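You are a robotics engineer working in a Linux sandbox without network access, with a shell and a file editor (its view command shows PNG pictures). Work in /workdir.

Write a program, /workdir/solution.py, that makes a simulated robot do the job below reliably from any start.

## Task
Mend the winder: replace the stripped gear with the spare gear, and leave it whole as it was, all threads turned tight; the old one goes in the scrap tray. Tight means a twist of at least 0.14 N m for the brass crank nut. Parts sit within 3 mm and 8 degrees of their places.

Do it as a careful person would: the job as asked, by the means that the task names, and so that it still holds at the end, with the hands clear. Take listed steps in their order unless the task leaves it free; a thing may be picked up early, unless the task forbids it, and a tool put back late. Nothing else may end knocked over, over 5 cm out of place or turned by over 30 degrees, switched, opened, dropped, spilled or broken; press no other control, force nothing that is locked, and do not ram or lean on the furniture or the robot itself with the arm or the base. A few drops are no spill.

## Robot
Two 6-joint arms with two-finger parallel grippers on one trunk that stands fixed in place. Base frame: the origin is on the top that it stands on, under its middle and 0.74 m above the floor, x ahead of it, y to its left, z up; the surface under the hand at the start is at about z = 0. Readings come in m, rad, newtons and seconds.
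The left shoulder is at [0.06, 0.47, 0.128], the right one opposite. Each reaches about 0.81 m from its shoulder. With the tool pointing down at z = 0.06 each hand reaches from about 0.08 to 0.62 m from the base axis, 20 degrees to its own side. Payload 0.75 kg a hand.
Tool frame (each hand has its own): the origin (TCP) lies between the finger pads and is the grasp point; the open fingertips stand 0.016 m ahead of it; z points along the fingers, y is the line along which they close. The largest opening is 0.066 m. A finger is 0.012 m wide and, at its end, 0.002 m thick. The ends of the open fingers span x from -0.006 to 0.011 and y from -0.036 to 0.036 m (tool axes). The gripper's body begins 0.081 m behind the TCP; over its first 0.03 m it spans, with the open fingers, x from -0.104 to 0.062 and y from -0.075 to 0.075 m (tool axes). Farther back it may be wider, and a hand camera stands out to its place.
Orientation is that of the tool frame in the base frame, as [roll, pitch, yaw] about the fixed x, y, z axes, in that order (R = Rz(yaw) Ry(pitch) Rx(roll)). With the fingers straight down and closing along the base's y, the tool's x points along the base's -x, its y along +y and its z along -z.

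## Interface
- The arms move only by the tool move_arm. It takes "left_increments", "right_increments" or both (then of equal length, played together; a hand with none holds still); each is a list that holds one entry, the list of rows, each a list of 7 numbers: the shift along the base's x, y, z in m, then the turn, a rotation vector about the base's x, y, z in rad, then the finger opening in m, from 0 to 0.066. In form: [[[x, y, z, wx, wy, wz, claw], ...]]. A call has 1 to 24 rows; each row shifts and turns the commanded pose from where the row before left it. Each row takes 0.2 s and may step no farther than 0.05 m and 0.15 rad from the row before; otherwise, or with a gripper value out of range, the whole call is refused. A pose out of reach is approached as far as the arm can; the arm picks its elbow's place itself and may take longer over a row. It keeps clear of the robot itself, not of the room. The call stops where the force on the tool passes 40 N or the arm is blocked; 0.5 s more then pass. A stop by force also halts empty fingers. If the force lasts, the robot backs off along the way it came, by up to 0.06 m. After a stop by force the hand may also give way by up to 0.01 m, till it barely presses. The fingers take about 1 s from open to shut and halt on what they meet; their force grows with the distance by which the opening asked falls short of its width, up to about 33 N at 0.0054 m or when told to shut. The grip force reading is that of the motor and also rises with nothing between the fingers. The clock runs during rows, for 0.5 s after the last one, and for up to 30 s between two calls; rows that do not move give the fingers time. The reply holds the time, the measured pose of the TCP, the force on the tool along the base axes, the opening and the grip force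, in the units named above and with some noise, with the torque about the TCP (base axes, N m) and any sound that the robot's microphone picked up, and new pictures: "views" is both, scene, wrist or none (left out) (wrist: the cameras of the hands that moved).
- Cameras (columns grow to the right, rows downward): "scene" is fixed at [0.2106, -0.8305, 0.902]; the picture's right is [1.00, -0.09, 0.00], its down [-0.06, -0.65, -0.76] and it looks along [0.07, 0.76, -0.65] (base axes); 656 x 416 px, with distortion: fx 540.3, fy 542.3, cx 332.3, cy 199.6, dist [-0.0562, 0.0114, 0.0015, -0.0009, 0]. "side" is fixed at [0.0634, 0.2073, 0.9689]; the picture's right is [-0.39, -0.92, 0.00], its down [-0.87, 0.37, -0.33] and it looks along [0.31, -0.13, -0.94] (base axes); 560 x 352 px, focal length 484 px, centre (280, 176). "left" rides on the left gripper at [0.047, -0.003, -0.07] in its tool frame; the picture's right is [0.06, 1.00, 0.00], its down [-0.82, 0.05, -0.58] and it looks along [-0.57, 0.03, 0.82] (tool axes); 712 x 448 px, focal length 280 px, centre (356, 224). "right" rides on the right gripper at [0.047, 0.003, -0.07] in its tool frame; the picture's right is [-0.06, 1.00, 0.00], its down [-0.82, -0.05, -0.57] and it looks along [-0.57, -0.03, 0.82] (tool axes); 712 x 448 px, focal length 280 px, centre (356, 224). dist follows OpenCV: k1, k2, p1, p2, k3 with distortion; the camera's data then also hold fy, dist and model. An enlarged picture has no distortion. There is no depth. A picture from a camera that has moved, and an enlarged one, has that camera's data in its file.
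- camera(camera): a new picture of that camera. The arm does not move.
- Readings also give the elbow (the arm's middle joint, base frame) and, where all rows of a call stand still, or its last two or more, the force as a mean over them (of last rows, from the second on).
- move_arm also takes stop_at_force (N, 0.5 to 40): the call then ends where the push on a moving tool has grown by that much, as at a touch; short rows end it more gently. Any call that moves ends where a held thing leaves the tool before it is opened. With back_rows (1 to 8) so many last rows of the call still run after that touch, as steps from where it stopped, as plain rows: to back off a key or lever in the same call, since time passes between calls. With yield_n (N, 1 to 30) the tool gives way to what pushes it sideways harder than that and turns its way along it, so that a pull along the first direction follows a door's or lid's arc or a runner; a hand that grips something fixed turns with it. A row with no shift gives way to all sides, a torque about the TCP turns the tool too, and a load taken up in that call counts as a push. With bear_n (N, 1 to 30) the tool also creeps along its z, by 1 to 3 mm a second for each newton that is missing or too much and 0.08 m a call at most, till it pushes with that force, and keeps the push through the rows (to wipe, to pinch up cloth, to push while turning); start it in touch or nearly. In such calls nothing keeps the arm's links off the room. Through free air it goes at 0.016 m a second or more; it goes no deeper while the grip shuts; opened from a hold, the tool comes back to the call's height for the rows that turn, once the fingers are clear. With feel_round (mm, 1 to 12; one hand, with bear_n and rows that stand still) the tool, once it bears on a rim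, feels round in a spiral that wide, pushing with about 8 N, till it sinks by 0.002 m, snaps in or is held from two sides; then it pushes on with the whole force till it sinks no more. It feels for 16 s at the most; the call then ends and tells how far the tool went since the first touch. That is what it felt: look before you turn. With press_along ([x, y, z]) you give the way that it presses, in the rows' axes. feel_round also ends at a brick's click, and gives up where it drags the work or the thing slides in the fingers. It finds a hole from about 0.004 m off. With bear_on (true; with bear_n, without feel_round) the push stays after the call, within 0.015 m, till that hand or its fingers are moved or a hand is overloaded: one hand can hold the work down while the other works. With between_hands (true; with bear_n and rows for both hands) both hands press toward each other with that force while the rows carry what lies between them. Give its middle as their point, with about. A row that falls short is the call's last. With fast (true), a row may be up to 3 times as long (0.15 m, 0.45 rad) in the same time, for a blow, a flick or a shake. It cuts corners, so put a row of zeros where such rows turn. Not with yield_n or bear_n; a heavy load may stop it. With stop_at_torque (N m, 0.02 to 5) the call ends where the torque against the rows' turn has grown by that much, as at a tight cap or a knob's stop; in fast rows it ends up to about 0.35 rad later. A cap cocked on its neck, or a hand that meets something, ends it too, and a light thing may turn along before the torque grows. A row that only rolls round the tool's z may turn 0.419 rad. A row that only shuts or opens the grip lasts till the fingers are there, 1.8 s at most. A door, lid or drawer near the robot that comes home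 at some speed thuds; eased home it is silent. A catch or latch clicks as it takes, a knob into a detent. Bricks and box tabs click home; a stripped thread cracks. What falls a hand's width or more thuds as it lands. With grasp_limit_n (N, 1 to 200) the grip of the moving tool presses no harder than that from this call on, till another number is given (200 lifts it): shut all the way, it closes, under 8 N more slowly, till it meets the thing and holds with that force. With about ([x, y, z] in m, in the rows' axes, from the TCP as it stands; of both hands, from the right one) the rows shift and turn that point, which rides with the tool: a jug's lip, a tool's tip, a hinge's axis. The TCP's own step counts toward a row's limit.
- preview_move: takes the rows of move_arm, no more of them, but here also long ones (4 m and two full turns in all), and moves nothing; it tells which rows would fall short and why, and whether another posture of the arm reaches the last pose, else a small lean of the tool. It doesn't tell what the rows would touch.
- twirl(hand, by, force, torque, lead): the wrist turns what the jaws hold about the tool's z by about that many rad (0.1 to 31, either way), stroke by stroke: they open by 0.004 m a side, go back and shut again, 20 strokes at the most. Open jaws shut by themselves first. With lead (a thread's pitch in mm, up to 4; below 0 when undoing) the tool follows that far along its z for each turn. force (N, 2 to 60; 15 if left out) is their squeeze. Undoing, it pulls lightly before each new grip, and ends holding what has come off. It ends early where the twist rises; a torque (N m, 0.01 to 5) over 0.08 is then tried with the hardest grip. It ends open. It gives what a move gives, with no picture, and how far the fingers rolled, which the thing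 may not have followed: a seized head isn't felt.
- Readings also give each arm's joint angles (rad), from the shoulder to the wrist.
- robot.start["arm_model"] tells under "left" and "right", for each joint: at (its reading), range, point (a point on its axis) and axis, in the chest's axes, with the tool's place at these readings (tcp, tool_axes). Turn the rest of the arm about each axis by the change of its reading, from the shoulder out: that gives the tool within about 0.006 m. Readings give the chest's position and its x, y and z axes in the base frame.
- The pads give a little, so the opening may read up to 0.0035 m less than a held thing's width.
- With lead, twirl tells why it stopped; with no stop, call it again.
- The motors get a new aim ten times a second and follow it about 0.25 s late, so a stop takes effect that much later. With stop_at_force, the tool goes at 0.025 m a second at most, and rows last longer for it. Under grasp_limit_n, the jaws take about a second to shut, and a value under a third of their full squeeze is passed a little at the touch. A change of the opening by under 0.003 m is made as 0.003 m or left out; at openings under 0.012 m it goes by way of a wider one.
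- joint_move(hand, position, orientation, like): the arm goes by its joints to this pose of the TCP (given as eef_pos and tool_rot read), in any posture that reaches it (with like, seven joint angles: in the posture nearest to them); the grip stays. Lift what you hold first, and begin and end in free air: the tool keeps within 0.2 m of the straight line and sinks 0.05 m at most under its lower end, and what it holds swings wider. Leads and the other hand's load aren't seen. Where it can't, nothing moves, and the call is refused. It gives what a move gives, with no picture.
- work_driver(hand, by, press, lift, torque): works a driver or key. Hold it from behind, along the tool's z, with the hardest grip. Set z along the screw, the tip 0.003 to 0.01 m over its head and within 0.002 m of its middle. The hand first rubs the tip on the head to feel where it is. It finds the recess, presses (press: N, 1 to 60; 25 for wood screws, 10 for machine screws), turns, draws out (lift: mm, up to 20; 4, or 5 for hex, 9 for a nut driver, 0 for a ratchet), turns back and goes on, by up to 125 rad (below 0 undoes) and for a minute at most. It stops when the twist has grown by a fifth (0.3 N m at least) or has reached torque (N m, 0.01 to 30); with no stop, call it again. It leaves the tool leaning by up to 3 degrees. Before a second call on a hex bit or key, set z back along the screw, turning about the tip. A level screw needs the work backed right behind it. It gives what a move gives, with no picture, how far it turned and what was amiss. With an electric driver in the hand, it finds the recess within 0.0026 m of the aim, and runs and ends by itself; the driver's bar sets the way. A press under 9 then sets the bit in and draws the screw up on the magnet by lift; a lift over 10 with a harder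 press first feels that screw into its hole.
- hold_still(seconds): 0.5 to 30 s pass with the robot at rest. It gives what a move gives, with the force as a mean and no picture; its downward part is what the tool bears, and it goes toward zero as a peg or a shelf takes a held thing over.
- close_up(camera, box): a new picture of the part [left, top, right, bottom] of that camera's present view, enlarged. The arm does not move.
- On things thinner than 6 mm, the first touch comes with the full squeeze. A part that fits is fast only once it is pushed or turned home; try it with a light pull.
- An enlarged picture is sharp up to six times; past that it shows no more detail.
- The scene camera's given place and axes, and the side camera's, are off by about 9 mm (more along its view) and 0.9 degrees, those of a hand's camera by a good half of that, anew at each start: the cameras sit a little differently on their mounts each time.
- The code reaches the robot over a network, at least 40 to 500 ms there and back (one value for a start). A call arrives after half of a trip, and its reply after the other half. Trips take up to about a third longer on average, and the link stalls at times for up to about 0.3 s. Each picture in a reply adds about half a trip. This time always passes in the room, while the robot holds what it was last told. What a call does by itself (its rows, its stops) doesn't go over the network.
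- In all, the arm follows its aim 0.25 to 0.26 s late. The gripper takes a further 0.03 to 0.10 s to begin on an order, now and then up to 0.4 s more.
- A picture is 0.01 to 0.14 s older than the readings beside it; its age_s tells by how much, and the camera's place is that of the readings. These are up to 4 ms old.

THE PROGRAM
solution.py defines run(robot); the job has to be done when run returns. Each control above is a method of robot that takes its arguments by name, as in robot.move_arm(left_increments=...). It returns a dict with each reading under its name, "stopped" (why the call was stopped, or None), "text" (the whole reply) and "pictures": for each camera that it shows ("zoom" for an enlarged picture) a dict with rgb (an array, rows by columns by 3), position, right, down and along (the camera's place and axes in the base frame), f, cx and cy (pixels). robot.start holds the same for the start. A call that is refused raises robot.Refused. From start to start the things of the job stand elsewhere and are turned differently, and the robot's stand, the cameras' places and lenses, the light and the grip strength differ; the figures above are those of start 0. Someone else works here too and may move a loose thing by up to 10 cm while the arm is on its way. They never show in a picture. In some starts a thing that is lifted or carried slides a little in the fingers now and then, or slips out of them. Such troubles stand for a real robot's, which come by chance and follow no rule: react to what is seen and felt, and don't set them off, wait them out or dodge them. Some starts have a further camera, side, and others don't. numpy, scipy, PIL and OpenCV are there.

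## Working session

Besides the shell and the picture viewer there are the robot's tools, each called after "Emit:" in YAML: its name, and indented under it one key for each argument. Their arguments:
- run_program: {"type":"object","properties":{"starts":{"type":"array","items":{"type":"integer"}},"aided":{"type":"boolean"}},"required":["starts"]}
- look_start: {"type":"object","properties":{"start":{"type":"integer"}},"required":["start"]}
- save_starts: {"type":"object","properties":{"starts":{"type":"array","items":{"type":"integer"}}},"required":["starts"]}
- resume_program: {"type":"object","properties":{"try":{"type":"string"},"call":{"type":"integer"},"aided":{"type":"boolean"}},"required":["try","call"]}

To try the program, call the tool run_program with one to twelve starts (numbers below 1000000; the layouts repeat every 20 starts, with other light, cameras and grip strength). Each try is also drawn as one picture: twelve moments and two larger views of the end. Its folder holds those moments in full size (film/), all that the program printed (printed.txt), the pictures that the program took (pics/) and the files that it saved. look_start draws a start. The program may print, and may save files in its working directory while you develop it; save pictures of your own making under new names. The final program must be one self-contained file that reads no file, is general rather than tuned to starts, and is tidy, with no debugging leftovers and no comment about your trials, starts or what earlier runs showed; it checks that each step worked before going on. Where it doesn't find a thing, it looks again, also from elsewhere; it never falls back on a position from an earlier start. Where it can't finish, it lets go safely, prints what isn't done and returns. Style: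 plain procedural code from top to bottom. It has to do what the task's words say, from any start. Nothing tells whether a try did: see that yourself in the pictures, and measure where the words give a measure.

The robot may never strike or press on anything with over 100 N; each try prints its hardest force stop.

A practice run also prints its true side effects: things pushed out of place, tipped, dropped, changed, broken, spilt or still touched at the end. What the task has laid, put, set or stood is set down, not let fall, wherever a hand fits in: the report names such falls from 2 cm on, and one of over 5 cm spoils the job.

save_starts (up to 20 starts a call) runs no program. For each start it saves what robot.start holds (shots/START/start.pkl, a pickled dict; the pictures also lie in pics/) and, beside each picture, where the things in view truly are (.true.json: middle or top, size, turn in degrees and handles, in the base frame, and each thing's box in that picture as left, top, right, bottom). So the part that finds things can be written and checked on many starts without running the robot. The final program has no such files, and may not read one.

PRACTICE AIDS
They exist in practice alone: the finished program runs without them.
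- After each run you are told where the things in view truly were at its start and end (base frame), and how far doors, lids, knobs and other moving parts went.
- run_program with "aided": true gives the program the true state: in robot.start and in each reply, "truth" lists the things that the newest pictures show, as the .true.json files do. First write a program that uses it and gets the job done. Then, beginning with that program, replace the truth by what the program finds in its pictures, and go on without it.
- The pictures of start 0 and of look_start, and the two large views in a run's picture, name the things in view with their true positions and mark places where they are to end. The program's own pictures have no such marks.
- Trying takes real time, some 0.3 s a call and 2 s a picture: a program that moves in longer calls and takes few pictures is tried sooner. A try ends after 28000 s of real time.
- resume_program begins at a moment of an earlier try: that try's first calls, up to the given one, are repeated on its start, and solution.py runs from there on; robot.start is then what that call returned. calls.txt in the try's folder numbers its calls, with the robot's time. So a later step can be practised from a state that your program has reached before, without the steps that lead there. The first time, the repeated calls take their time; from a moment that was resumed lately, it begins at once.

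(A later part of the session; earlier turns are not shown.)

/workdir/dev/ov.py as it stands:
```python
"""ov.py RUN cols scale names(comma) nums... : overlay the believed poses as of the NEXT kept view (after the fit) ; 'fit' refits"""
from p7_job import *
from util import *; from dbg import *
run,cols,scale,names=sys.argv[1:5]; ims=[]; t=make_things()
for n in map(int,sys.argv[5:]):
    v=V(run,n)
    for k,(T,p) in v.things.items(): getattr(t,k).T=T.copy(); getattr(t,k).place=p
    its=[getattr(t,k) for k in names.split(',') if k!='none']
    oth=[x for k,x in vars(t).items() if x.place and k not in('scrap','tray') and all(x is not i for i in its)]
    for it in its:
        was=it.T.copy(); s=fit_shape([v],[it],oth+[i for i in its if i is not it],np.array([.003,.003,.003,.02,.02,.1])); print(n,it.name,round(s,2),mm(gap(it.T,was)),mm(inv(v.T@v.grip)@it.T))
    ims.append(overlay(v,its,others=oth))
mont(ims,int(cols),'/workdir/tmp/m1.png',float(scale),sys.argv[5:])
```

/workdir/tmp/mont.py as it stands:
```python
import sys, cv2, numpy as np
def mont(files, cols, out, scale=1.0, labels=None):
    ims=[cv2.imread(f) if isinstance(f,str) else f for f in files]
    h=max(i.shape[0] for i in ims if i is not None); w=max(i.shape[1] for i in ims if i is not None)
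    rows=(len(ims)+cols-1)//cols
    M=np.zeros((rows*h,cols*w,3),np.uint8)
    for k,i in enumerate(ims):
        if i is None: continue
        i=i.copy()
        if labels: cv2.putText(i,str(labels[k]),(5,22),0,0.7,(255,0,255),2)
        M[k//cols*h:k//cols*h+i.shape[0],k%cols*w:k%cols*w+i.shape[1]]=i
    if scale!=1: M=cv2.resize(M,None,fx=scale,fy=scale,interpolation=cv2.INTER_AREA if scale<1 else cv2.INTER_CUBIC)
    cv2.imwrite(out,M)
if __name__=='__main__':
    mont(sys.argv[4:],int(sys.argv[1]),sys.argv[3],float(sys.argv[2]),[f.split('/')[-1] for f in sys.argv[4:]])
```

Emit:
run_program:
  starts: [14,7,0,2]

```text
start 14: the program crashed; ended at 776 s after 483 calls; force stops 0; side effects: none; picture: runs/023_start14/film.png
truly, at the start (base frame, m): wool winder base middle [0.24, 0.133, 0.05], turned -90.0 degrees; large black gear middle [0.24, 0.083, 0.042], turned -90.0 degrees; spare gear middle [0.208, -0.076, 0.013], turned -61.0 degrees; red gear cover middle [0.24, 0.119, 0.033], turned -90.0 degrees; white winding cone middle [0.24, 0.177, 0.097], turned -90.0 degrees; red crank middle [0.24, 0.067, 0.071], turned -90.0 degrees; brass crank nut middle [0.24, 0.083, 0.076], turned -90.0 degrees; winder scrap top [0.415, -0.106, 0.004], turned -105.0 degrees; yellow t-shirt middle [0.3, -0.43, 0.04], its own corners (two of the hem, then the upper outer ends) [[0.287, -0.46, 0.012], [0.296, -0.402, 0.007], [0.271, -0.344, 0.006], [0.354, -0.48, 0.006]], the middle of its top edge [0.304, -0.387, 0.051], 17% lying open; cream sewing basket middle [0.402, -0.422, 0.028], turned -90.0 degrees; pink t-shirt middle [0.503, -0.425, 0.037], its own corners (two of the hem, then the upper outer ends) [[0.459, -0.426, 0.006],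 [0.504, -0.439, 0.006], [0.553, -0.503, 0.006], [0.495, -0.322, 0.009]], the middle of its top edge [0.553, -0.396, 0.007], 20% lying open; blue tray middle [0.314, 0.448, 0.007], turned -95.0 degrees; wool winder leaflet middle [0.607, 0.155, 0.133], turned -90.0 degrees
truly, at the end (base frame, m): wool winder base middle [0.239, 0.133, 0.05], turned -91.0 degrees; large black gear middle [0.238, 0.083, 0.042], turned -89.0 degrees; spindle pinion middle [0.239, 0.177, 0.041], turned -90.0 degrees; spare gear middle [0.239, 0.14, 0.024], turned 60.0 degrees; red gear cover middle [0.306, 0.416, 0.022], turned 180.0 degrees; white winding cone middle [0.094, 0.19, 0.045], turned -60.0 degrees; red crank middle [0.393, 0.153, 0.019], turned -30.0 degrees; brass crank nut middle [0.274, 0.523, 0.012], turned -84.0 degrees; stripped gear middle [0.419, -0.105, 0.012], turned -74.0 degrees; winder scrap top [0.415, -0.106, 0.004], turned -105.0 degrees; yellow t-shirt middle [0.3, -0.43, 0.04], its own corners (two of the hem, then the upper outer ends) [[0.287, -0.46, 0.012], [0.296, -0.402, 0.007], [0.271, -0.344, 0.006], [0.354, -0.48, 0.006]], the middle of its top edge [0.304, -0.387, 0.051], 17% lying open; yellow spares tray middle [0.208, -0.076, 0.007], turned -61.0 degrees; yellow corner tile middle [0.01, 0.11, 0.012], turned -91.0 degrees; cream sewing basket middle [0.402, -0.422, 0.028], turned -90.0 degrees; scrap tray middle [0.415, -0.106, 0.013], turned -105.0 degrees; blue tray middle [0.315, 0.448, 0.007], turned -95.0 degrees
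the spare gear is not on its seat; trying again
the spare gear is not on its seat; trying again
the spare gear is not on its seat; trying again
the fingers have missed the spare gear; trying again
the fingers have missed the spare gear; trying again
the spare gear is not on its seat; trying again
Traceback (most recent call last):
  File "solution.py", line 1522, in run
    robot=rec.Rec(robot); _run(robot); note('END',f'sim {robot.t:.0f} wall {dbg.time.time()-dbg.T0:.0f}')
                          ~~~~^^^^^^^
  File "solution.py", line 1516, in run
    persist(shop, *step)
    ~~~~~~~^^^^^^^^^^^^^
  File "solution.py", line 1348, in persist
    raise Failed('it has gone wrong too often')
<run_path>.Failed: it has gone wrong too often

start 7: the program crashed; ended at 503 s after 303 calls; force stops 0; side effects: winder cover is still touched; picture: runs/023_start7/film.png
truly, at the start (base frame, m): wool winder base middle [0.214, -0.082, 0.05], turned -135.0 degrees; large black gear middle [0.178, -0.117, 0.042], turned -135.0 degrees; spare gear middle [0.237, -0.295, 0.013], turned -98.0 degrees; red gear cover middle [0.204, -0.092, 0.033], turned -135.0 degrees; white winding cone middle [0.245, -0.051, 0.097], turned -135.0 degrees; red crank middle [0.167, -0.128, 0.071], turned -135.0 degrees; brass crank nut middle [0.178, -0.117, 0.076], turned -135.0 degrees; winder scrap top [0.423, -0.324, 0.004], turned -85.0 degrees; yellow t-shirt middle [0.301, -0.629, 0.04], its own corners (two of the hem, then the upper outer ends) [[0.287, -0.66, 0.012], [0.297, -0.602, 0.007], [0.271, -0.544, 0.006], [0.354, -0.68, 0.006]], the middle of its top edge [0.304, -0.587, 0.051], 17% lying open; scrap tray middle [0.423, -0.324, 0.013], turned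 -85.0 degrees; cream sewing basket middle [0.402, -0.622, 0.028], turned -90.0 degrees; yellow spares tray middle [0.237, -0.295, 0.007], turned -98.0 degrees; pink t-shirt middle [0.503, -0.625, 0.037], its own corners (two of the hem, then the upper outer ends) [[0.459, -0.625, 0.006], [0.504, -0.638, 0.006], [0.554, -0.702, 0.006], [0.496, -0.522, 0.009]], the middle of its top edge [0.553, -0.596, 0.007], 20% lying open; blue tray middle [0.309, 0.256, 0.007], turned -105.0 degrees
truly, at the end (base frame, m): wool winder base middle [0.214, -0.081, 0.05], turned -135.0 degrees; large black gear middle [0.178, -0.117, 0.042], turned -135.0 degrees; spindle pinion middle [0.245, -0.05, 0.041], turned -135.0 degrees; spare gear middle [0.219, -0.076, 0.024], turned -139.0 degrees; red gear cover middle [0.169, -0.131, 0.243], turned 136.0 degrees; white winding cone middle [0.066, -0.169, 0.045], turned -89.0 degrees; red crank middle [0.32, -0.409, 0.019], turned 180.0 degrees; brass crank nut middle [0.109, -0.018, 0.007], turned 10.0 degrees; stripped gear middle [0.428, -0.322, 0.012], turned 64.0 degrees; winder scrap top [0.423, -0.324, 0.004], turned -85.0 degrees; yellow spares tray middle [0.237, -0.295, 0.007], turned -98.0 degrees; yellow corner tile middle [0.01, -0.09, 0.012], turned -91.0 degrees; blue tray middle [0.309, 0.256, 0.007], turned -105.0 degrees; red point tile middle [0.01, 0.11, 0.012], turned 131.0 degrees; scrap tray middle [0.423, -0.324, 0.013], turned -85.0 degrees
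the cover was not where it had been; trying again
Traceback (most recent call last):
  File "solution.py", line 1522, in run
    robot=rec.Rec(robot); _run(robot); note('END',f'sim {robot.t:.0f} wall {dbg.time.time()-dbg.T0:.0f}')
                          ~~~~^^^^^^^
  File "solution.py", line 1516, in run
    persist(shop, *step)
    ~~~~~~~^^^^^^^^^^^^^
  File "solution.py", line 1343, in persist
    return step(shop, *args)
  File "solution.py", line 1486, in mount
    carry(shop, arm, item, fit_on)
    ~~~~~^^^^^^^^^^^^^^^^^^^^^^^^^
  File "solution.py", line 1359, in carry
    put(shop, arm, item)
    ~~~^^^^^^^^^^^^^^^^^
  File "solution.py", line 1306, in fit_on
    sight(shop, arm, on_winder(shop), views[:1], RESTING)
    ~~~~~^^^^^^^^^^^^^^^^^^^^^^^^^^^^^^^^^^^^^^^^^^^^^^^^
  File "solution.py", line 1130, in sight
    look_for(shop, arm, group)
    ~~~~~~~~^^^^^^^^^^^^^^^^^^
  File "solution.py", line 1118, in look_for
    raise Failed(f'the {lead.name} cannot be found')
<run_path>.Failed: the winder cannot be found

start 0: the program ran to its end; ended at 963 s after 539 calls; force stops 0; side effects: none; picture: runs/023_start0/film.png
truly, at the start (base frame, m): wool winder base middle [0.356, 0.108, 0.05], turned -68.0 degrees; large black gear middle [0.375, 0.062, 0.042], turned -68.0 degrees; spare gear middle [0.253, -0.133, 0.013], turned -105.0 degrees; red gear cover middle [0.361, 0.095, 0.033], turned -68.0 degrees; white winding cone middle [0.339, 0.149, 0.097], turned -68.0 degrees; red crank middle [0.38, 0.047, 0.071], turned -68.0 degrees; brass crank nut middle [0.375, 0.062, 0.076], turned -68.0 degrees; winder scrap top [0.424, -0.112, 0.004], turned -92.0 degrees; blue tray middle [0.33, 0.437, 0.007], turned -94.0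 degrees; wool winder leaflet middle [0.606, 0.211, 0.133], turned -91.0 degrees; yellow spares tray middle [0.253, -0.133, 0.007], turned -105.0 degrees; scrap tray middle [0.424, -0.112, 0.013], turned -92.0 degrees; yellow corner tile middle [0.01, 0.11, 0.012], turned -91.0 degrees
truly, at the end (base frame, m): wool winder base middle [0.362, 0.096, 0.05], turned -71.0 degrees; large black gear middle [0.378, 0.049, 0.042], turned -70.0 degrees; spare gear middle [0.36, 0.104, 0.024], turned 95.0 degrees; red gear cover middle [0.366, 0.084, 0.033], turned -71.0 degrees; white winding cone middle [0.348, 0.138, 0.097], turned -71.0 degrees; red crank middle [0.383, 0.034, 0.071], turned -71.0 degrees; brass crank nut middle [0.378, 0.049, 0.076], turned 15.0 degrees; stripped gear middle [0.428, -0.11, 0.012], turned -96.0 degrees; winder scrap top [0.424, -0.112, 0.004], turned -92.0 degrees; yellow t-shirt middle [0.3, -0.43, 0.04], its own corners (two of the hem, then the upper outer ends) [[0.287, -0.46, 0.012], [0.296, -0.402, 0.007], [0.271, -0.344, 0.006], [0.354, -0.48, 0.006]], the middle of its top edge [0.304, -0.387, 0.051], 17% lying open; blue tray middle [0.331, 0.437, 0.007], turned -94.0 degrees; cream sewing basket middle [0.402, -0.422, 0.028], turned -90.0 degrees; pink t-shirt middle [0.503, -0.425, 0.037], its own corners (two of the hem, then the upper outer ends) [[0.459, -0.426, 0.006], [0.504, -0.439, 0.006], [0.553, -0.503, 0.006], [0.495, -0.322, 0.009]], the middle of its top edge [0.553, -0.396, 0.007], 20% lying open; red point tile middle [0.01, 0.31, 0.012], turned 131.0 degrees; yellow spares tray middle [0.253, -0.133, 0.007], turned -105.0 degrees
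the left arm was stopped: stopped in row 5 (left hand): the held thing left the tool; the commanded pose is now the measured one; trying again
the winder was not where it had been; trying again

start 2: the program crashed; ended at 756 s after 380 calls; force stops 0; side effects: none; picture: runs/023_start2/film.png
truly, at the start (base frame, m): wool winder base middle [0.398, 0.144, 0.05], turned -87.0 degrees; large black gear middle [0.401, 0.094, 0.042], turned -87.0 degrees; spare gear middle [0.244, -0.1, 0.013], turned -88.0 degrees; red gear cover middle [0.399, 0.13, 0.033], turned -87.0 degrees; white winding cone middle [0.396, 0.188, 0.097], turned -87.0 degrees; red crank middle [0.401, 0.079, 0.071], turned -87.0 degrees; brass crank nut middle [0.401, 0.094, 0.076], turned -87.0 degrees; winder scrap top [0.419, -0.113, 0.004], turned -94.0 degrees; yellow spares tray middle [0.244, -0.1, 0.007], turned -88.0 degrees; scrap tray middle [0.419, -0.113, 0.013], turned -94.0 degrees; blue tray middle [0.336, 0.434, 0.007], turned -86.0 degrees; wool winder leaflet middle [0.61, 0.13, 0.133], turned -90.0 degrees; yellow corner tile middle [0.01, 0.11, 0.012], turned -91.0 degrees; red point tile middle [0.01, 0.31, 0.012], turned 131.0 degrees
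truly, at the end (base frame, m): wool winder base middle [0.396, 0.145, 0.05], turned -88.0 degrees; large black gear middle [0.397, 0.095, 0.042], turned -88.0 degrees; spindle pinion middle [0.395, 0.189, 0.041], turned -88.0 degrees; spare gear middle [0.396, 0.152, 0.024], turned -152.0 degrees; red gear cover middle [0.336, 0.43, 0.022], turned 180.0 degrees; white winding cone middle [0.231, 0.143, 0.045], turned -179.0 degrees; red crank middle [0.109, 0.158, 0.019], turned -90.0 degrees; brass crank nut middle [0.14, 0.038, 0.007], turned 60.0 degrees; stripped gear middle [0.422, -0.112, 0.012], turned -94.0 degrees; winder scrap top [0.419, -0.112, 0.004], turned -94.0 degrees; yellow spares tray middle [0.244, -0.1, 0.007], turned -88.0 degrees; blue tray middle [0.336, 0.434, 0.007], turned -86.0 degrees; scrap tray middle [0.419, -0.112, 0.013], turned -94.0 degrees; red point tile middle [0.01, 0.31, 0.012], turned 131.0 degrees; yellow t-shirt middle [0.3, -0.43, 0.04], its own corners (two of the hem, then the upper outer ends) [[0.287, -0.46, 0.012], [0.296, -0.402, 0.007], [0.271, -0.344, 0.006], [0.354, -0.48, 0.006]], the middle of its top edge [0.304, -0.387, 0.051], 17% lying open; yellow corner tile middle [0.01, 0.11, 0.012], turned -91.0 degrees
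the scrap tray was not where it had been; trying again
the spare gear is not on its seat; trying again
the left arm was stopped: stopped in row 4 (left hand): the held thing left the tool; the commanded pose is now the measured one; trying again
Traceback (most recent call last):
  File "solution.py", line 1522, in run
    robot=rec.Rec(robot); _run(robot); note('END',f'sim {robot.t:.0f} wall {dbg.time.time()-dbg.T0:.0f}')
                          ~~~~^^^^^^^
  File "solution.py", line 1516, in run
    persist(shop, *step)
    ~~~~~~~^^^^^^^^^^^^^
  File "solution.py", line 1343, in persist
    return step(shop, *args)
  File "solution.py", line 1486, in mount
    carry(shop, arm, item, fit_on)
    ~~~~~^^^^^^^^^^^^^^^^^^^^^^^^^
  File "solution.py", line 1357, in carry
    approach(shop, arm, item, best_heading(shop, arm, item))
    ~~~~~~~~^^^^^^^^^^^^^^^^^^^^^^^^^^^^^^^^^^^^^^^^^^^^^^^^
  File "solution.py", line 1159, in approach
    sight_part(shop, arm, item)
    ~~~~~~~~~~^^^^^^^^^^^^^^^^^
  File "solution.py", line 1138, in sight_part
    sight(shop, arm, [item], views, ON_PIN if item.place == 'winder' else ON_BENCH)
    ~~~~~^^^^^^^^^^^^^^^^^^^^^^^^^^^^^^^^^^^^^^^^^^^^^^^^^^^^^^^^^^^^^^^^^^^^^^^^^^
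  File "solution.py", line 1130, in sight
    look_for(shop, arm, group)
    ~~~~~~~~^^^^^^^^^^^^^^^^^^
  File "solution.py", line 1118, in look_for
    raise Failed(f'the {lead.name} cannot be found')
<run_path>.Failed: the spare gear cannot be found
```

```bash
cd /workdir/runs; for s in 14 7 0 2; do grep "==\|END" 023_start$s/out.txt | awk '{printf "%s:%s/%s ", $1,$(NF-2),$NF}'; echo; done; sed -n '/== fit the spare/,$p' 023_start0/out.txt | grep -v "  dip\|sight winder\|lifted" | cut -c1-150
```

```text
21:37/75 125:223/377 151:267/441 173:303/494 197:349/555 226:393/614 260:449/688 
21:35/76 132:225/400 154:258/451 179:297/506 201:338/559 228:381/626 255:416/688 
21:40/80 129:249/431 156:296/498 177:334/552 196:373/606 216:407/656 243:455/723 306:563/873 335:616/945 370:668/1018 405:728/1101 437:776/1173 539:963/1446 
21:45/82 123:255/408 147:299/474 168:341/531 190:389/594 212:429/652 274:556/833 
243 v59 == fit the spare gear sim 455 wall 723
247 v61 sight spare gear 0.95 True [252.5 -130.6 6.8 | -0.0 0.0 -0.0] d [0.1 0.5 1.8 | -0.0 0.0 -0.0]
254 v61 approach spare gear 270 True [-0.0 -0.1 -0.4 | -0.2 -0.1 -0.1]
255 v61 width spare gear 16.7
257 v63 sight spare gear 0.87 True [252.6 -130.3 7.3 | -0.0 0.0 0.0] d [0.2 0.3 0.5 | -0.0 0.0 0.0]
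257 v63 hold spare gear [2.1 0.1 10.9 | -179.7 -0.2 90.0]
263 v65 check_hold spare gear 0.94 0.93 True [0.9 -0.1 -1.1 | -0.0 0.8 -0.0]
264 v65 set_down spare gear [110.0 -65.0 0.0 | 0.0 0.0 150.0] 4.7
266 v65  stands 2.0
275 v67 sight spare gear 0.95 True [110.6 -63.4 1.5 | 0.0 0.0 150.0] d [0.5 1.0 1.5 | -0.0 0.0 -0.0]
282 v67 approach spare gear 120 True [-0.1 0.3 -0.9 | 0.1 -0.3 -0.1]
283 v67 width spare gear 16.7
285 v69 sight spare gear 0.95 True [110.8 -63.0 1.6 | 0.0 0.0 150.0] d [0.1 0.4 0.1 | -0.0 -0.0 -0.0]
285 v69 hold spare gear [1.8 -0.1 10.1 | -179.7 0.2 -60.2]
291 v71 check_hold spare gear 0.85 0.86 True [-0.3 -0.1 0.1 | 0.2 -0.8 -0.0]
296 v71  entry True [-0.1 0.4 18.8 | 0.2 -0.0 0.0]
298 v71  in [0.7 -0.7 5.9 | -0.9 -0.4 0.0]
299 v71  down [0.4 -0.2 1.3 | 0.2 0.1 -0.0]
300 v71  pressed [0.4 -0.1 1.3 | 0.1 0.0 -0.1]
302 v73 check_hold spare gear 0.78 0.77 True [-0.1 0.0 0.2 | 0.1 0.6 0.0]
302 v73 seated? spare gear [0.4 0.3 1.5 | 0.1 0.1 -0.0]
306 v75 sight spare gear 0.86 True [349.9 116.6 18.3 | 0.0 0.0 -158.9] d [-0.5 -0.1 2.3 | -0.0 -0.0 0.0]
306 v75 after spare gear [-0.5 -0.1 2.3 | 0.0 -0.0 -90.0]
306 v75 == fit the cover sim 563 wall 873
310 v76 sight cover 0.88 True [351.4 430.4 5.5 | 0.0 0.0 179.7] d [0.1 0.4 0.5 | -0.0 -0.0 -0.2]
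312 v76 approach cover 90 True [0.3 0.2 1.0 | 0.0 0.1 -0.1]
313 v76 width cover 11.2
314 v77 sight cover 0.68 True [353.6 429.7 5.5 | 0.1 0.0 179.7] d [2.2 -0.7 0.1 | -0.1 -0.0 -0.0]
314 v77 hold cover [0.3 2.5 24.0 | -179.9 -0.1 -90.1]
319 v78 check_hold cover 0.01 0.93 True [1.6 -0.2 5.8 | -0.2 1.2 0.1]
321 v78  entry True [0.2 -0.4 38.0 | -0.2 -0.3 -0.0]
322 v78  in [-0.9 -0.3 28.3 | -0.4 0.7 0.0]
327 v78  entry True [0.2 0.3 21.6 | 0.1 -0.4 0.2]
329 v78  in [-1.3 -0.3 8.7 | -0.2 0.7 0.1]
330 v78  down [0.5 0.3 2.1 | 0.0 -0.3 -0.2]
331 v78  pressed [0.7 0.2 0.5 | 0.0 -0.2 -0.2]
332 v79 check_hold cover 0.4 0.79 True [-1.3 0.2 0.1 | -0.4 0.2 -0.1]
332 v79 seated? cover [0.4 1.5 0.1 | -0.1 0.1 -0.1]
335 v80 sight cover 0.89 True [353.9 109.9 16.0 | -0.0 -0.1 -68.8] d [0.5 0.0 -0.1 | -0.1 -0.0 -0.2]
335 v80 after cover [0.5 0.0 -0.1 | -0.1 -0.0 -0.2]
335 v80 == fit the cone sim 616 wall 945
339 v82 shank pinion [(0.68, '[-0.3 0.1 -0.0 | -0.0 -0.0 0.0]'), (0.34, '[0.1 -0.1 -0.0 | -0.0 -0.0 -32.9]'), (0.41, '[-0.1 -0.0 -0.0 | 0.0 0.0 15.8]'
343 v84 sight cone 0.88 True [200.7 67.7 0.4 | -0.0 0.0 -29.8] d [-0.2 0.1 0.4 | -0.0 0.0 0.0]
346 v84 approach cone 330 True [-0.4 0.4 0.4 | 0.0 0.0 -0.1]
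347 v84 width cone 29.7
349 v86 sight cone 0.78 True [200.5 67.8 1.2 | 0.2 0.3 -29.8] d [-0.2 0.1 0.8 | 0.3 0.2 0.0]
349 v86 hold cone [0.8 -0.0 63.2 | 180.0 -0.2 150.0]
354 v88 check_hold cone 0.61 0.59 True [0.2 0.2 -0.0 | -0.0 0.1 0.0]
360 v88  entry True [0.6 0.4 17.7 | 0.1 -0.5 -0.0]
362 v88  in [-1.4 -0.3 3.6 | -0.4 1.3 -0.1]
364 v88  pressed [-0.2 0.4 0.8 | -0.5 1.8 -0.1]
366 v90 check_hold cone 0.59 0.59 True [-0.0 0.2 -0.0 | -0.1 -0.1 0.0]
366 v90 seated? cone [-0.3 0.2 0.4 | -0.6 1.7 -0.2]
370 v92 sight cone 0.75 True [337.5 151.1 52.1 | 0.0 0.1 -68.8] d [-0.0 0.3 -0.1 | 0.1 -0.0 0.0]
370 v92 after cone [-0.0 0.3 -0.1 | 0.1 -0.0 0.0]
370 v92 == fit the crank sim 668 wall 1018
374 v94 shank large gear [(0.7, '[-0.2 -0.3 -0.0 | 0.0 -0.0 0.3]'), (0.43, '[-0.1 -0.2 -0.0 | -0.0 -0.0 -32.3]'), (0.49, '[0.0 -0.4 0.0 | 0.0 0.0 24.3
380 v96 sight crank 0.98 True [214.9 204.8 -0.3 | 0.0 0.0 149.8] d [0.1 0.1 -0.3 | -0.0 -0.0 -0.1]
383 v96 approach crank 0 True [-0.1 0.4 -0.8 | 0.4 -0.0 -0.1]
384 v96 width crank 25.9
386 v98 sight crank 0.97 True [214.9 204.5 -0.0 | -0.1 0.0 149.7] d [0.0 -0.3 0.2 | 0.0 -0.1 -0.1]
386 v98 hold crank [2.1 0.2 5.4 | -179.7 -0.3 180.0]
392 v100 check_hold crank 0.55 0.84 True [0.9 -0.1 0.3 | -0.0 4.0 0.2]
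395 v100  entry True [0.4 -0.2 18.3 | 0.0 -0.2 0.1]
397 v100  in [-1.0 -0.8 6.3 | -0.4 1.0 0.1]
398 v100  down [0.7 0.1 0.6 | 0.1 -0.2 -0.2]
399 v100  pressed [0.3 0.3 -0.2 | 0.1 -0.0 -0.1]
401 v102 check_hold crank 0.84 0.86 True [-0.1 0.1 0.2 | 0.3 -0.1 0.0]
401 v102 seated? crank [0.5 0.2 -0.1 | 0.1 -0.0 0.1]
405 v104 sight crank 0.79 True [371.7 62.8 51.1 | 0.0 0.1 -68.3] d [0.4 -0.2 -1.2 | 0.1 0.0 -0.3]
405 v104 after crank [0.4 -0.2 -1.2 | 0.1 0.0 -0.3]
405 v104 == fit the nut sim 728 wall 1101
410 v106 sight nut 0.96 True [123.7 190.2 0.9 | -0.0 -0.0 -90.0] d [-0.7 0.1 0.9 | -0.0 0.0 -0.0]
414 v106 approach nut 0 True [0.1 0.3 0.0 | -0.1 -0.0 0.0]
415 v106 width nut 28.4
417 v108 sight nut 0.9 True [123.2 190.6 0.8 | 0.0 0.0 -90.0] d [-0.4 0.3 -0.0 | 0.0 -0.0 0.0]
417 v108 hold nut [1.6 -0.0 4.8 | 180.0 -0.1 179.8]
423 v110 check_hold nut 0.91 0.91 True [0.7 -0.0 -0.6 | -0.0 1.3 -0.0]
429 v110  entry True [-0.1 0.1 6.0 | 0.1 -0.2 0.0]
430 v110  in [-0.7 0.2 0.4 | -0.0 0.5 -0.0]
431 v110  pressed [-0.7 0.2 0.4 | -0.1 0.7 -0.0]
433 v112 check_hold nut 0.93 0.94 True [0.2 0.0 -0.0 | -0.0 0.4 0.0]
433 v112 seated? nut [-0.7 0.1 0.3 | -0.2 0.7 0.0]
437 v114 sight nut 0.94 True [371.2 63.5 76.5 | -0.0 -0.0 -68.7] d [-0.0 0.3 -0.1 | -0.0 0.0 -0.0]
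437 v114 after nut [-0.0 0.3 -0.1 | -0.0 0.0 -0.0]
437 v114 == tighten the nut sim 776 wall 1173
440 v116 sight nut 0.95 True [370.9 63.3 77.1 | 0.0 -0.0 -68.9] d [-0.3 0.0 0.7 | -0.0 -0.0 0.0]
446 v116 approach nut 46 True [0.1 0.2 0.5 | 0.2 -0.1 -0.1]
447 v116   stroke 0.04 28.4 32.8 -1.063
449 v116   stroke 0.03 28.4 33.1 -1.059
451 v116   stroke 0.01 28.4 33.2 -1.059
453 v116   stroke 0.05 28.4 32.9 -1.06
455 v116   stroke 0.04 28.4 32.9 -1.053
458 v118 sight nut 0.94 True [370.7 63.3 75.2 | 0.0 -0.0 -68.8] d [-0.1 0.0 -2.0 | -0.0 0.0 -0.0]
458 v118 nut height 6.56
460 v118   stroke 0.04 28.4 33.1 -1.057
462 v118   stroke 0.03 28.3 32.9 -1.055
464 v118   stroke 0.04 28.1 33.0 -1.051
466 v118   stroke 0.09 28.3 32.8 -1.06
468 v118   stroke 0.03 28.3 33.1 -1.049
471 v120 sight nut 0.93 True [370.8 63.4 73.6 | -0.0 -0.0 -68.9] d [0.0 0.0 -1.5 | -0.0 0.0 -0.0]
471 v120 nut height 5.01
474 v120   stroke 0.06 28.3 33.3 -1.059
476 v120   stroke 0.02 28.3 33.4 -1.056
478 v120   stroke 0.04 28.1 32.7 -1.06
480 v120   stroke 0.1 28.3 32.0 -1.057
482 v120   stroke 0.03 28.4 33.2 -1.058
485 v122 sight nut 0.91 True [370.7 63.4 72.0 | -0.0 -0.0 -68.8] d [0.0 0.0 -1.6 | -0.0 0.0 -0.0]
485 v122 nut height 3.39
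487 v122   stroke 0.07 28.4 32.8 -1.053
489 v122   stroke 0.06 28.4 32.9 -1.053
491 v122   stroke 0.06 28.4 33.0 -1.055
493 v122   stroke 0.03 28.4 33.0 -1.053
495 v122   stroke 0.0 28.4 32.9 -1.056
498 v124 sight nut 0.93 True [370.8 63.3 70.1 | -0.0 -0.0 -68.8] d [0.1 -0.0 -1.9 | 0.0 0.0 -0.0]
498 v124 nut height 1.5
507 v124   stroke 0.07 28.4 33.1 -1.069
509 v124   stroke 0.05 28.3 32.9 -1.067
511 v124   stroke 0.06 28.1 33.5 -1.06
513 v124   stroke 0.09 17.8 32.4 -1.058
515 v124 ODD {'stopped': 'stopped in row 5 (left hand): the held thing left the tool; the commanded pose is now the measured one', 'stopped in row 5 (
515 v124 MISHAP the left arm was stopped: stopped in row 5 (left hand): the held thing left the tool; the commanded pose is now the measured one
526 v128 look_for winder 0.15 0.91 [353.1 109.6 0.0 | 0.0 -0.0 -68.8] [361.3 98.5 -0.5 | -0.0 0.0 -71.5]
526 v128 MISHAP the winder was not where it had been
530 v130 sight nut 0.93 True [376.9 51.7 69.7 | 0.0 -0.0 -71.6] d [-0.2 -0.0 0.1 | -0.0 -0.0 -0.0]
532 v130 approach nut 46 True [0.1 -0.1 0.4 | 0.2 0.2 0.2]
533 v130   stroke 0.27 28.6 33.4 -1.088
536 v132 sight nut 0.89 True [376.8 51.7 69.0 | -0.0 0.0 -71.6] d [0.0 -0.2 -0.8 | 0.0 0.0 0.0]
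536 v132 nut height 0.35
539 v132 END sim 963 wall 1446
```

View /workdir/runs/023_start0/film.png

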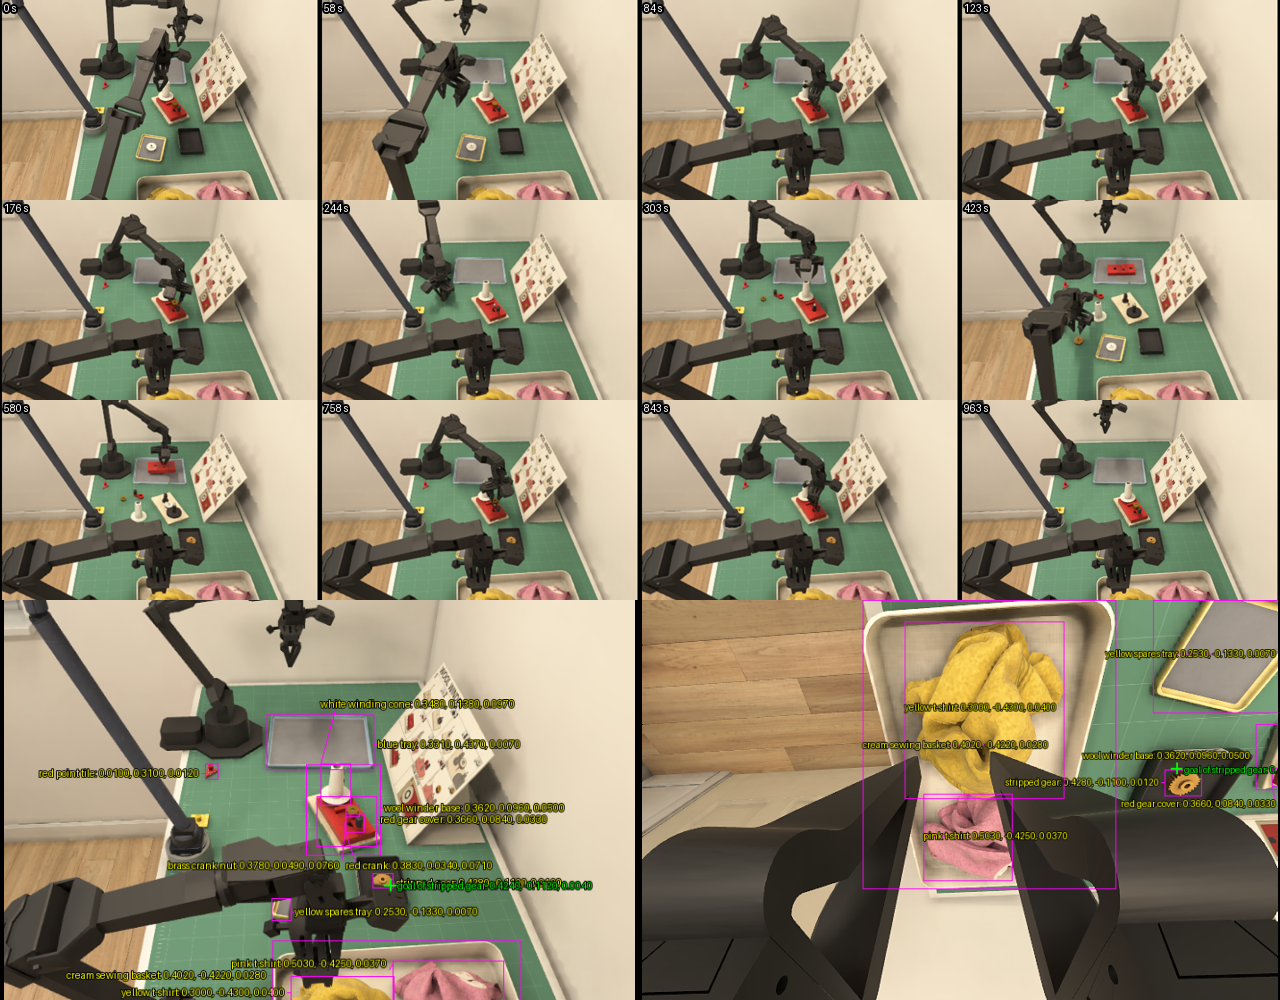

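```bash
cd /workdir/runs; f() { sed -n "/$2/,\$p" 023_start$1/out.txt | grep -v "  dip\|lifted" | cut -c1-150 | $3; }; echo 14; f 14 "== fit the spare" "head -48"; echo 7; f 7 "== fit the spare" "tail -22"; echo 2; f 2 "== put the stripped" "grep -v width" | grep -v "winder\|approach"
```

```text
14
260 v57 == fit the spare gear sim 449 wall 688
268 v59 sight spare gear 0.93 True [210.2 -78.2 7.2 | 0.0 0.0 0.0] d [0.7 -0.0 2.2 | 0.0 0.0 0.0]
278 v59 approach spare gear 150 False [0.1 0.3 -1.1 | 0.1 0.1 -0.1]
279 v59 width spare gear 16.8
281 v61 sight spare gear 0.91 True [210.3 -78.6 7.5 | -0.0 -0.0 0.0] d [0.1 -0.4 0.3 | -0.0 -0.0 0.0]
281 v61 hold spare gear [2.2 -0.1 10.2 | 179.9 0.1 -29.9]
287 v63 check_hold spare gear 0.7 0.72 True [-0.5 0.0 0.4 | 0.0 -0.6 0.0]
287 v63 sight winder 0.8 True [240.5 129.9 0.0 | -0.0 -0.0 -90.7] d [0.1 -0.6 0.0 | 0.0 0.0 0.1]
289 v63  entry True [-0.5 0.2 19.0 | 0.1 0.2 -0.1]
291 v63  in [1.2 -0.1 8.4 | -0.3 -1.1 0.0]
292 v63  down [1.6 -0.6 2.0 | -0.3 0.0 0.1]
293 v63  pressed [1.7 -0.5 1.8 | -0.3 0.0 0.1]
295 v65 check_hold spare gear 0.85 0.84 True [0.4 -0.1 -0.6 | 0.1 0.6 -0.0]
295 v65 seated? spare gear [1.8 -1.0 2.1 | -0.2 -0.0 0.0]
299 v67 sight winder 0.88 True [240.4 130.4 0.0 | -0.0 -0.0 -90.7] d [-0.1 0.5 0.0 | -0.0 0.0 0.0]
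299 v67 sight spare gear 0.92 True [240.1 139.1 18.8 | 0.0 0.0 119.3] d [-0.4 1.3 2.8 | -0.0 -0.0 0.0]
299 v67 after spare gear [-0.4 1.3 2.8 | -0.0 -0.1 -150.0]
299 v67 MISHAP the spare gear is not on its seat
305 v69 sight winder 0.89 True [240.3 130.3 0.0 | -0.0 -0.0 -90.8] d [-0.1 -0.1 -0.0 | 0.0 0.0 -0.1]
305 v69 sight spare gear 0.87 True [240.1 139.3 19.8 | 0.0 0.0 119.2] d [0.0 0.2 1.0 | -0.0 0.0 -0.0]
309 v69 approach spare gear 150 True [-0.2 -0.0 -0.5 | -0.2 -0.1 -0.1]
310 v69 width spare gear 16.8
312 v71 sight spare gear 0.85 True [240.0 139.9 19.4 | 0.0 0.0 119.2] d [-0.1 0.6 -0.4 | 0.0 0.0 -0.0]
312 v71 hold spare gear [1.9 -0.2 11.1 | 179.9 0.1 -30.1]
318 v73 check_hold spare gear 0.71 0.75 True [-0.5 0.1 1.0 | 0.0 -0.4 0.0]
318 v73 sight winder 0.81 True [240.5 129.9 0.0 | -0.0 -0.0 -90.7] d [0.1 -0.4 0.0 | 0.0 0.0 0.1]
326 v73  entry True [-0.7 0.1 19.0 | 0.1 0.4 0.0]
327 v73  in [1.0 -0.7 12.0 | -0.1 -0.5 0.0]
328 v73  down [1.7 -1.1 5.0 | -0.1 -0.0 0.0]
329 v73  pressed [2.0 -1.4 2.9 | -0.1 -0.3 0.0]
331 v75 check_hold spare gear 0.82 0.83 True [-0.0 -0.0 -0.0 | -0.0 -0.2 -0.0]
331 v75 seated? spare gear [2.1 -1.4 3.1 | -0.1 -0.3 -0.0]
334 v77 check_hold spare gear 0.79 0.81 True [-0.5 0.0 0.6 | 0.1 -0.6 0.0]
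334 v77 sight winder 0.76 True [240.6 130.1 0.0 | -0.0 -0.0 -90.7] d [0.1 0.2 0.0 | 0.0 0.0 0.0]
336 v77  entry True [-0.8 -0.1 19.8 | 0.2 0.4 0.1]
338 v77  in [1.6 -0.1 6.7 | 0.3 -1.1 -0.0]
339 v77  down [1.6 -0.9 3.7 | 0.0 0.3 -0.0]
340 v77  pressed [1.6 -1.1 2.8 | 0.0 0.2 -0.0]
342 v79 check_hold spare gear 0.84 0.84 True [0.1 -0.0 -0.1 | -0.0 0.6 -0.0]
342 v79 seated? spare gear [1.7 -1.2 3.0 | 0.0 0.1 -0.1]
345 v81 check_hold spare gear 0.75 0.77 True [-0.3 0.1 0.6 | 0.1 -0.1 0.0]
345 v81 sight winder 0.77 True [240.6 129.9 0.0 | -0.0 0.0 -90.7] d [0.0 -0.2 0.0 | 0.0 0.0 0.1]
354 v81  entry False [0.0 0.3 18.6 | -0.1 0.3 0.0]
356 v81  in [2.3 -1.1 8.3 | 0.0 -1.2 0.0]
357 v81  down [0.9 -1.1 3.1 | -0.0 -0.2 0.0]
358 v81  pressed [0.9 -1.0 2.9 | 0.1 -0.4 0.1]
360 v83 check_hold spare gear 0.81 0.81 True [0.0 -0.0 0.2 | 0.1 0.5 0.0]
360 v83 seated? spare gear [1.0 -1.2 3.0 | 0.1 -0.5 0.0]
7
246 v59  entry True [-0.3 1.1 18.3 | 0.6 0.3 0.1]
247 v59  in [0.2 -0.5 9.7 | -0.5 0.1 0.2]
248 v59  down [-0.3 -0.3 1.7 | -0.0 0.2 0.2]
249 v59  pressed [0.0 -0.4 1.4 | -0.3 0.1 0.2]
251 v61 check_hold spare gear 0.82 0.83 True [0.4 -0.1 0.3 | -0.0 0.1 -0.0]
251 v61 seated? spare gear [0.0 -0.7 1.5 | -0.4 0.0 0.0]
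255 v63 sight winder 0.93 True [214.3 -82.6 0.0 | -0.0 -0.0 -135.3] d [-0.1 -0.2 0.0 | 0.0 -0.0 -0.1]
255 v63 sight spare gear 0.94 True [218.9 -78.1 18.2 | 0.0 0.0 -45.3] d [-0.8 -0.8 2.2 | 0.0 -0.0 0.0]
255 v63 after spare gear [-0.8 -0.8 2.2 | 0.0 -0.0 90.0]
255 v63 == fit the cover sim 416 wall 688
257 v64 sight cover 0.02 True [365.5 -152.1 0.0 | 0.0 -0.0 56.8] d [-0.9 1.4 0.0 | 0.0 -0.0 -3.2]
262 v66 look_for cover 0.15 0.95 [366.3 -153.5 0.0 | 0.0 0.0 60.0] [383.8 -97.7 0.9 | 0.0 0.0 59.3]
262 v66 MISHAP the cover was not where it had been
265 v67 sight cover 0.93 True [383.6 -97.6 0.4 | 0.0 0.0 59.3] d [-0.1 0.1 -0.5 | -0.0 0.0 0.0]
269 v67 approach cover -90 True [0.4 -0.0 0.5 | -0.0 -0.0 0.1]
270 v67 width cover 11.1
271 v68 sight cover 0.96 True [383.1 -98.9 0.3 | 0.1 0.2 59.3] d [-0.5 -1.3 -0.1 | -0.1 0.2 -0.0]
271 v68 hold cover [1.9 -2.1 23.4 | -179.8 -0.2 90.1]
277 v69 check_hold cover 0.82 0.81 True [-0.1 0.2 0.1 | 0.2 0.1 -0.0]
277 v69 sight winder 0.11 True [214.3 -82.7 0.0 | -0.0 -0.0 -135.5] d [-0.1 -0.1 -0.0 | -0.0 0.0 -0.2]
282 v71 look_for winder 0.15 0.21 [214.3 -82.6 0.0 | -0.0 -0.0 -135.3] [357.5 -83.3 -0.2 | 0.0 0.0 -22.3]
303 v79 look_for winder 0.5 0.33 [214.3 -82.6 0.0 | -0.0 -0.0 -135.3] [611.0 115.9 0.8 | 0.0 -0.0 176.5]
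2
212 v48 == put the stripped gear in the scrap tray sim 429 wall 652
219 v50 sight stripped gear 0.96 True [110.1 -83.9 1.1 | 0.0 0.0 -90.0] d [0.1 -1.7 1.1 | 0.0 -0.0 0.0]
226 v52 sight stripped gear 0.95 True [109.6 -84.3 1.5 | 0.0 0.0 -90.0] d [-0.5 -0.4 0.4 | 0.0 -0.0 -0.0]
226 v52 hold stripped gear [1.7 -0.2 11.4 | -179.6 -0.0 -30.1]
230 v53 sight scrap tray 0.41 True [419.2 -110.0 -0.0 | 0.0 -0.0 82.7] d [1.4 1.6 -0.0 | 0.0 0.0 -3.3]
236 v55 look_for scrap tray 0.15 0.34 [417.8 -111.6 -0.0 | 0.0 -0.0 86.0] [418.9 -113.2 -0.7 | 0.0 0.0 85.7]
261 v63 look_for scrap tray 0.5 0.59 [417.8 -111.6 -0.0 | 0.0 -0.0 86.0] [420.2 -112.9 -2.6 | 0.0 -0.0 86.0]
261 v63 MISHAP the scrap tray was not where it had been
264 v64 sight scrap tray 0.57 True [420.7 -112.4 -2.6 | 0.0 -0.0 86.1] d [0.6 0.5 -0.0 | -0.0 0.0 0.1]
268 v66 check_hold stripped gear 0.94 0.95 True [0.2 -0.1 -0.4 | 0.2 -0.7 -0.0]
269 v66 set_down stripped gear [420.7 -112.4 1.4 | -0.0 0.0 -94.0] 4.4
270 v66  stands 3.1
274 v68 sight stripped gear 0.89 True [422.7 -110.2 1.3 | 0.0 0.0 -93.9] d [1.1 0.7 -0.1 | 0.0 -0.0 -0.0]
274 v68 == fit the spare gear sim 556 wall 833
278 v70 sight spare gear 0.96 True [244.2 -99.5 6.6 | 0.0 0.0 -0.0] d [0.3 -0.0 1.6 | 0.0 0.0 -0.0]
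287 v72 sight spare gear 0.94 True [244.3 -99.3 6.7 | 0.0 0.0 0.0] d [0.1 0.2 0.2 | 0.0 0.0 0.0]
287 v72 hold spare gear [1.9 -0.2 11.3 | -179.8 -0.2 -60.0]
293 v74 check_hold spare gear 0.97 0.94 True [1.2 0.1 -1.4 | -0.0 1.3 0.0]
294 v74 set_down spare gear [110.0 -65.0 0.0 | 0.0 0.0 -60.0] 4.8
296 v74  stands 1.7
305 v76 sight spare gear 0.95 True [109.5 -62.0 2.1 | -0.0 -0.0 -59.9] d [-0.3 1.7 2.1 | -0.0 -0.0 0.0]
316 v78 sight spare gear 0.88 True [109.7 -61.5 2.4 | 0.0 -0.0 -59.9] d [0.2 0.5 0.3 | -0.0 -0.0 0.0]
316 v78 hold spare gear [2.5 -0.1 10.1 | 179.9 -0.0 150.1]
322 v80 check_hold spare gear 0.67 0.77 True [-1.0 0.0 1.0 | -0.1 -1.7 0.0]
324 v80  entry True [0.2 -0.1 18.3 | -0.0 -0.3 0.0]
325 v80  in [-1.3 0.6 8.6 | -0.2 0.8 -0.0]
326 v80  down [-0.0 0.4 4.8 | -0.1 0.2 0.1]
327 v80  pressed [-1.1 -0.1 2.2 | -0.2 0.7 0.1]
329 v82 check_hold spare gear 0.81 0.86 True [-0.4 0.2 1.0 | -0.0 1.5 0.1]
329 v82 seated? spare gear [-0.8 0.4 2.0 | -0.4 1.0 0.0]
333 v84 sight spare gear 0.92 True [395.9 154.2 18.5 | -0.0 -0.0 -58.2] d [0.1 1.0 2.5 | -0.0 -0.0 0.0]
333 v84 after spare gear [0.1 1.0 2.5 | -0.0 0.0 30.0]
333 v84 MISHAP the spare gear is not on its seat
339 v86 sight spare gear 0.89 True [395.7 154.4 19.4 | -0.0 -0.1 -58.2] d [-0.0 0.7 0.9 | -0.0 -0.0 0.0]
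346 v88 sight spare gear 0.77 True [395.7 154.4 19.2 | -0.0 -0.1 -58.2] d [0.0 -0.1 -0.2 | 0.0 -0.0 0.0]
346 v88 hold spare gear [1.5 -0.2 11.4 | 179.9 0.4 149.8]
347 v88 ODD {'stopped': 'stopped in row 4 (left hand): the held thing left the tool; the commanded pose is now the measured one', 'stopped in row 4 (l
347 v88 MISHAP the left arm was stopped: stopped in row 4 (left hand): the held thing left the tool; the commanded pose is now the measured one
353 v90 sight spare gear 0.29 True [394.9 154.9 -0.0 | 0.0 -0.0 -58.1] d [0.0 -0.5 -0.0 | 0.0 -0.0 0.0]
358 v92 look_for spare gear 0.15 0.35 [394.9 155.5 0.0 | 0.0 0.0 -58.1] [529.2 206.6 0.0 | -0.0 -0.0 -58.1]
380 v100 look_for spare gear 0.5 0.23 [394.9 155.5 0.0 | 0.0 0.0 -58.1] [10.2 106.2 0.0 | -0.0 0.0 -58.1]
```

```bash
cd /workdir/dev; python3 ov.py 023_start14 3 0.62 spare 59 61 63 65 67 66; cp ../tmp/m1.png ../tmp/m2.png; python3 ov.py 023_start2 3 0.62 scrap 53 54 64 >/dev/null; cp ../tmp/m1.png ../tmp/a.png;  python3 ov.py 023_start7 3 0.62 base 69 70 71 > /dev/null; python3 ../tmp/mont.py 1 1 ../tmp/m3.png ../tmp/a.png ../tmp/m1.png; grep -h "sight nut" ../runs/023_start*/out.txt | grep " v10 "; grep -h "sight stripped" ../runs/023*/out.txt | cut -c1-100; grep -h "found" ../runs/023*/out.txt | cut -c1-60
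```

```text
59 spare gear 0.92 [0.8 -0.1 2.9 | -0.0 0.2 0.0] [1.0 -1.0 62.0 | -179.2 -0.2 -29.8]
61 spare gear 0.93 [0.3 -0.4 0.5 | -0.1 -0.2 -0.0] [2.4 -0.2 10.0 | 179.8 0.2 -29.9]
63 spare gear 0.71 [0.0 -0.2 -0.1 | -0.0 -0.0 0.0] [2.0 -0.1 10.3 | 179.9 0.0 -29.9]
65 spare gear 0.85 [-0.1 0.3 0.6 | 0.1 0.1 0.0] [2.5 -0.2 9.6 | 179.9 0.3 -29.9]
67 spare gear 0.91 [-0.5 1.9 3.3 | -0.2 0.0 0.0] [-0.5 2.3 50.9 | -179.7 -0.5 -29.7]
66 spare gear 0.87 [-0.3 0.9 0.1 | -0.1 -0.0 0.0] [-1.5 2.6 54.0 | -179.7 -0.4 -29.7]
28 v10 sight nut 0.9 True [374.0 64.7 69.0 | -0.0 -0.0 -67.9] d [0.2 0.3 0.4 | -0.0 0.0 -0.0]
28 v10 sight nut 0.9 True [241.1 81.1 69.0 | 0.0 0.0 -90.3] d [0.1 0.0 0.4 | 0.0 -0.0 -0.0]
28 v10 sight nut 0.94 True [400.6 95.2 69.2 | -0.0 -0.0 -87.3] d [0.3 0.2 0.6 | -0.0 0.0 0.0]
25 v10 sight nut 0.92 True [178.4 -118.6 69.1 | 0.0 0.0 -135.2] d [-0.4 -0.0 0.5 | -0.0 -0.0 0.0]
201 v46 sight stripped gear 0.83 True [350.3 117.7 18.1 | 0.0 -0.0 -68.8] d [-0.4 0.5 2.1 | -0.0 -0.
206 v48 sight stripped gear 0.82 True [350.8 117.9 17.9 | 0.0 -0.0 -68.8] d [0.5 0.2 -0.2 | 0.0 -0.0
223 v52 sight stripped gear 0.95 True [110.9 -83.7 1.2 | 0.0 0.0 -90.0] d [0.3 -1.8 1.2 | 0.0 -0.0 0
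229 v54 sight stripped gear 0.96 True [110.9 -84.0 2.0 | 0.0 0.0 -90.0] d [0.0 -0.4 0.8 | 0.0 -0.0 0
243 v59 sight stripped gear 0.93 True [427.8 -107.9 4.0 | 0.0 0.0 -92.1] d [0.8 1.1 -0.0 | 0.0 -0.0 
202 v44 sight stripped gear 0.85 True [240.2 139.2 18.1 | 0.0 -0.0 -90.8] d [-0.2 1.2 2.1 | -0.0 -0.
215 v46 sight stripped gear 0.77 True [240.7 139.8 18.5 | 0.0 -0.0 -90.8] d [0.5 0.6 0.5 | -0.0 -0.0
233 v50 sight stripped gear 0.94 True [110.7 53.3 1.3 | 0.0 0.0 -89.8] d [-0.4 -0.9 1.3 | 0.0 -0.0 -
246 v52 sight stripped gear 0.93 True [109.9 52.6 1.8 | 0.0 -0.0 -89.8] d [-0.8 -0.7 0.6 | -0.0 -0.0
260 v57 sight stripped gear 0.94 True [419.7 -107.1 5.0 | 0.0 0.0 -74.7] d [0.2 0.2 1.0 | 0.0 -0.0 -
195 v44 sight stripped gear 0.9 True [395.7 153.9 18.1 | 0.0 -0.0 -88.2] d [-0.1 0.9 2.1 | -0.0 -0.0
202 v46 sight stripped gear 0.72 True [395.4 154.4 18.3 | 0.0 -0.0 -88.2] d [-0.3 0.5 0.2 | 0.0 -0.0
219 v50 sight stripped gear 0.96 True [110.1 -83.9 1.1 | 0.0 0.0 -90.0] d [0.1 -1.7 1.1 | 0.0 -0.0 0
226 v52 sight stripped gear 0.95 True [109.6 -84.3 1.5 | 0.0 0.0 -90.0] d [-0.5 -0.4 0.4 | 0.0 -0.0 
274 v68 sight stripped gear 0.89 True [422.7 -110.2 1.3 | 0.0 0.0 -93.9] d [1.1 0.7 -0.1 | 0.0 -0.0 
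206 v46 sight stripped gear 0.71 True [220.1 -77.8 18.5 | -0.0 0.0 -135.2] d [0.3 -0.4 2.5 | 0.0 0.0
212 v48 sight stripped gear 0.64 True [220.7 -77.7 18.4 | -0.0 0.0 -135.2] d [0.6 0.1 -0.1 | 0.0 -0.
228 v53 sight stripped gear 0.93 True [428.5 -323.9 5.2 | -0.0 -0.0 64.2] d [0.7 0.5 1.2 | 0.0 -0.0 
21 v8 found winder 0.86 [355.1 110.6 0.0 | 0.0 0.0 -67.9]
21 v8 found scrap tray 0.67 [422.7 -109.7 -0.0 | -0.0 -0.0 -
21 v8 found spare gear 0.87 [252.4 -131.1 5.0 | -0.0 -0.0 -0
21 v8 found blue tray 0.92 [329.6 439.9 0.0 | -0.0 0.0 86.1]
21 v8 found winder 0.85 [241.3 131.0 -0.0 | 0.0 -0.0 -90.3]
21 v8 found scrap tray 0.78 [415.9 -107.9 -0.0 | 0.0 0.0 75.
21 v8 found spare gear 0.83 [209.5 -78.2 5.0 | 0.0 0.0 -0.0]
21 v8 found blue tray 0.91 [315.2 446.3 -0.0 | -0.0 0.0 85.2
21 v8 found winder 0.88 [398.1 144.6 0.0 | 0.0 -0.0 -87.3]
21 v8 found scrap tray 0.56 [417.8 -111.6 -0.0 | 0.0 -0.0 86
21 v8 found spare gear 0.84 [244.0 -99.4 5.0 | -0.0 0.0 -0.0
21 v8 found blue tray 0.9 [335.0 434.5 0.0 | -0.0 0.0 94.0]
21 v8 found winder 0.87 [214.1 -83.5 0.0 | 0.0 0.0 -135.2]
21 v8 found scrap tray 0.67 [422.0 -325.1 -0.0 | 0.0 -0.0 94
21 v8 found spare gear 0.59 [237.4 -296.2 5.0 | -0.0 -0.0 0.
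21 v8 found blue tray 0.97 [309.3 254.1 -0.0 | 0.0 0.0 75.3]
```

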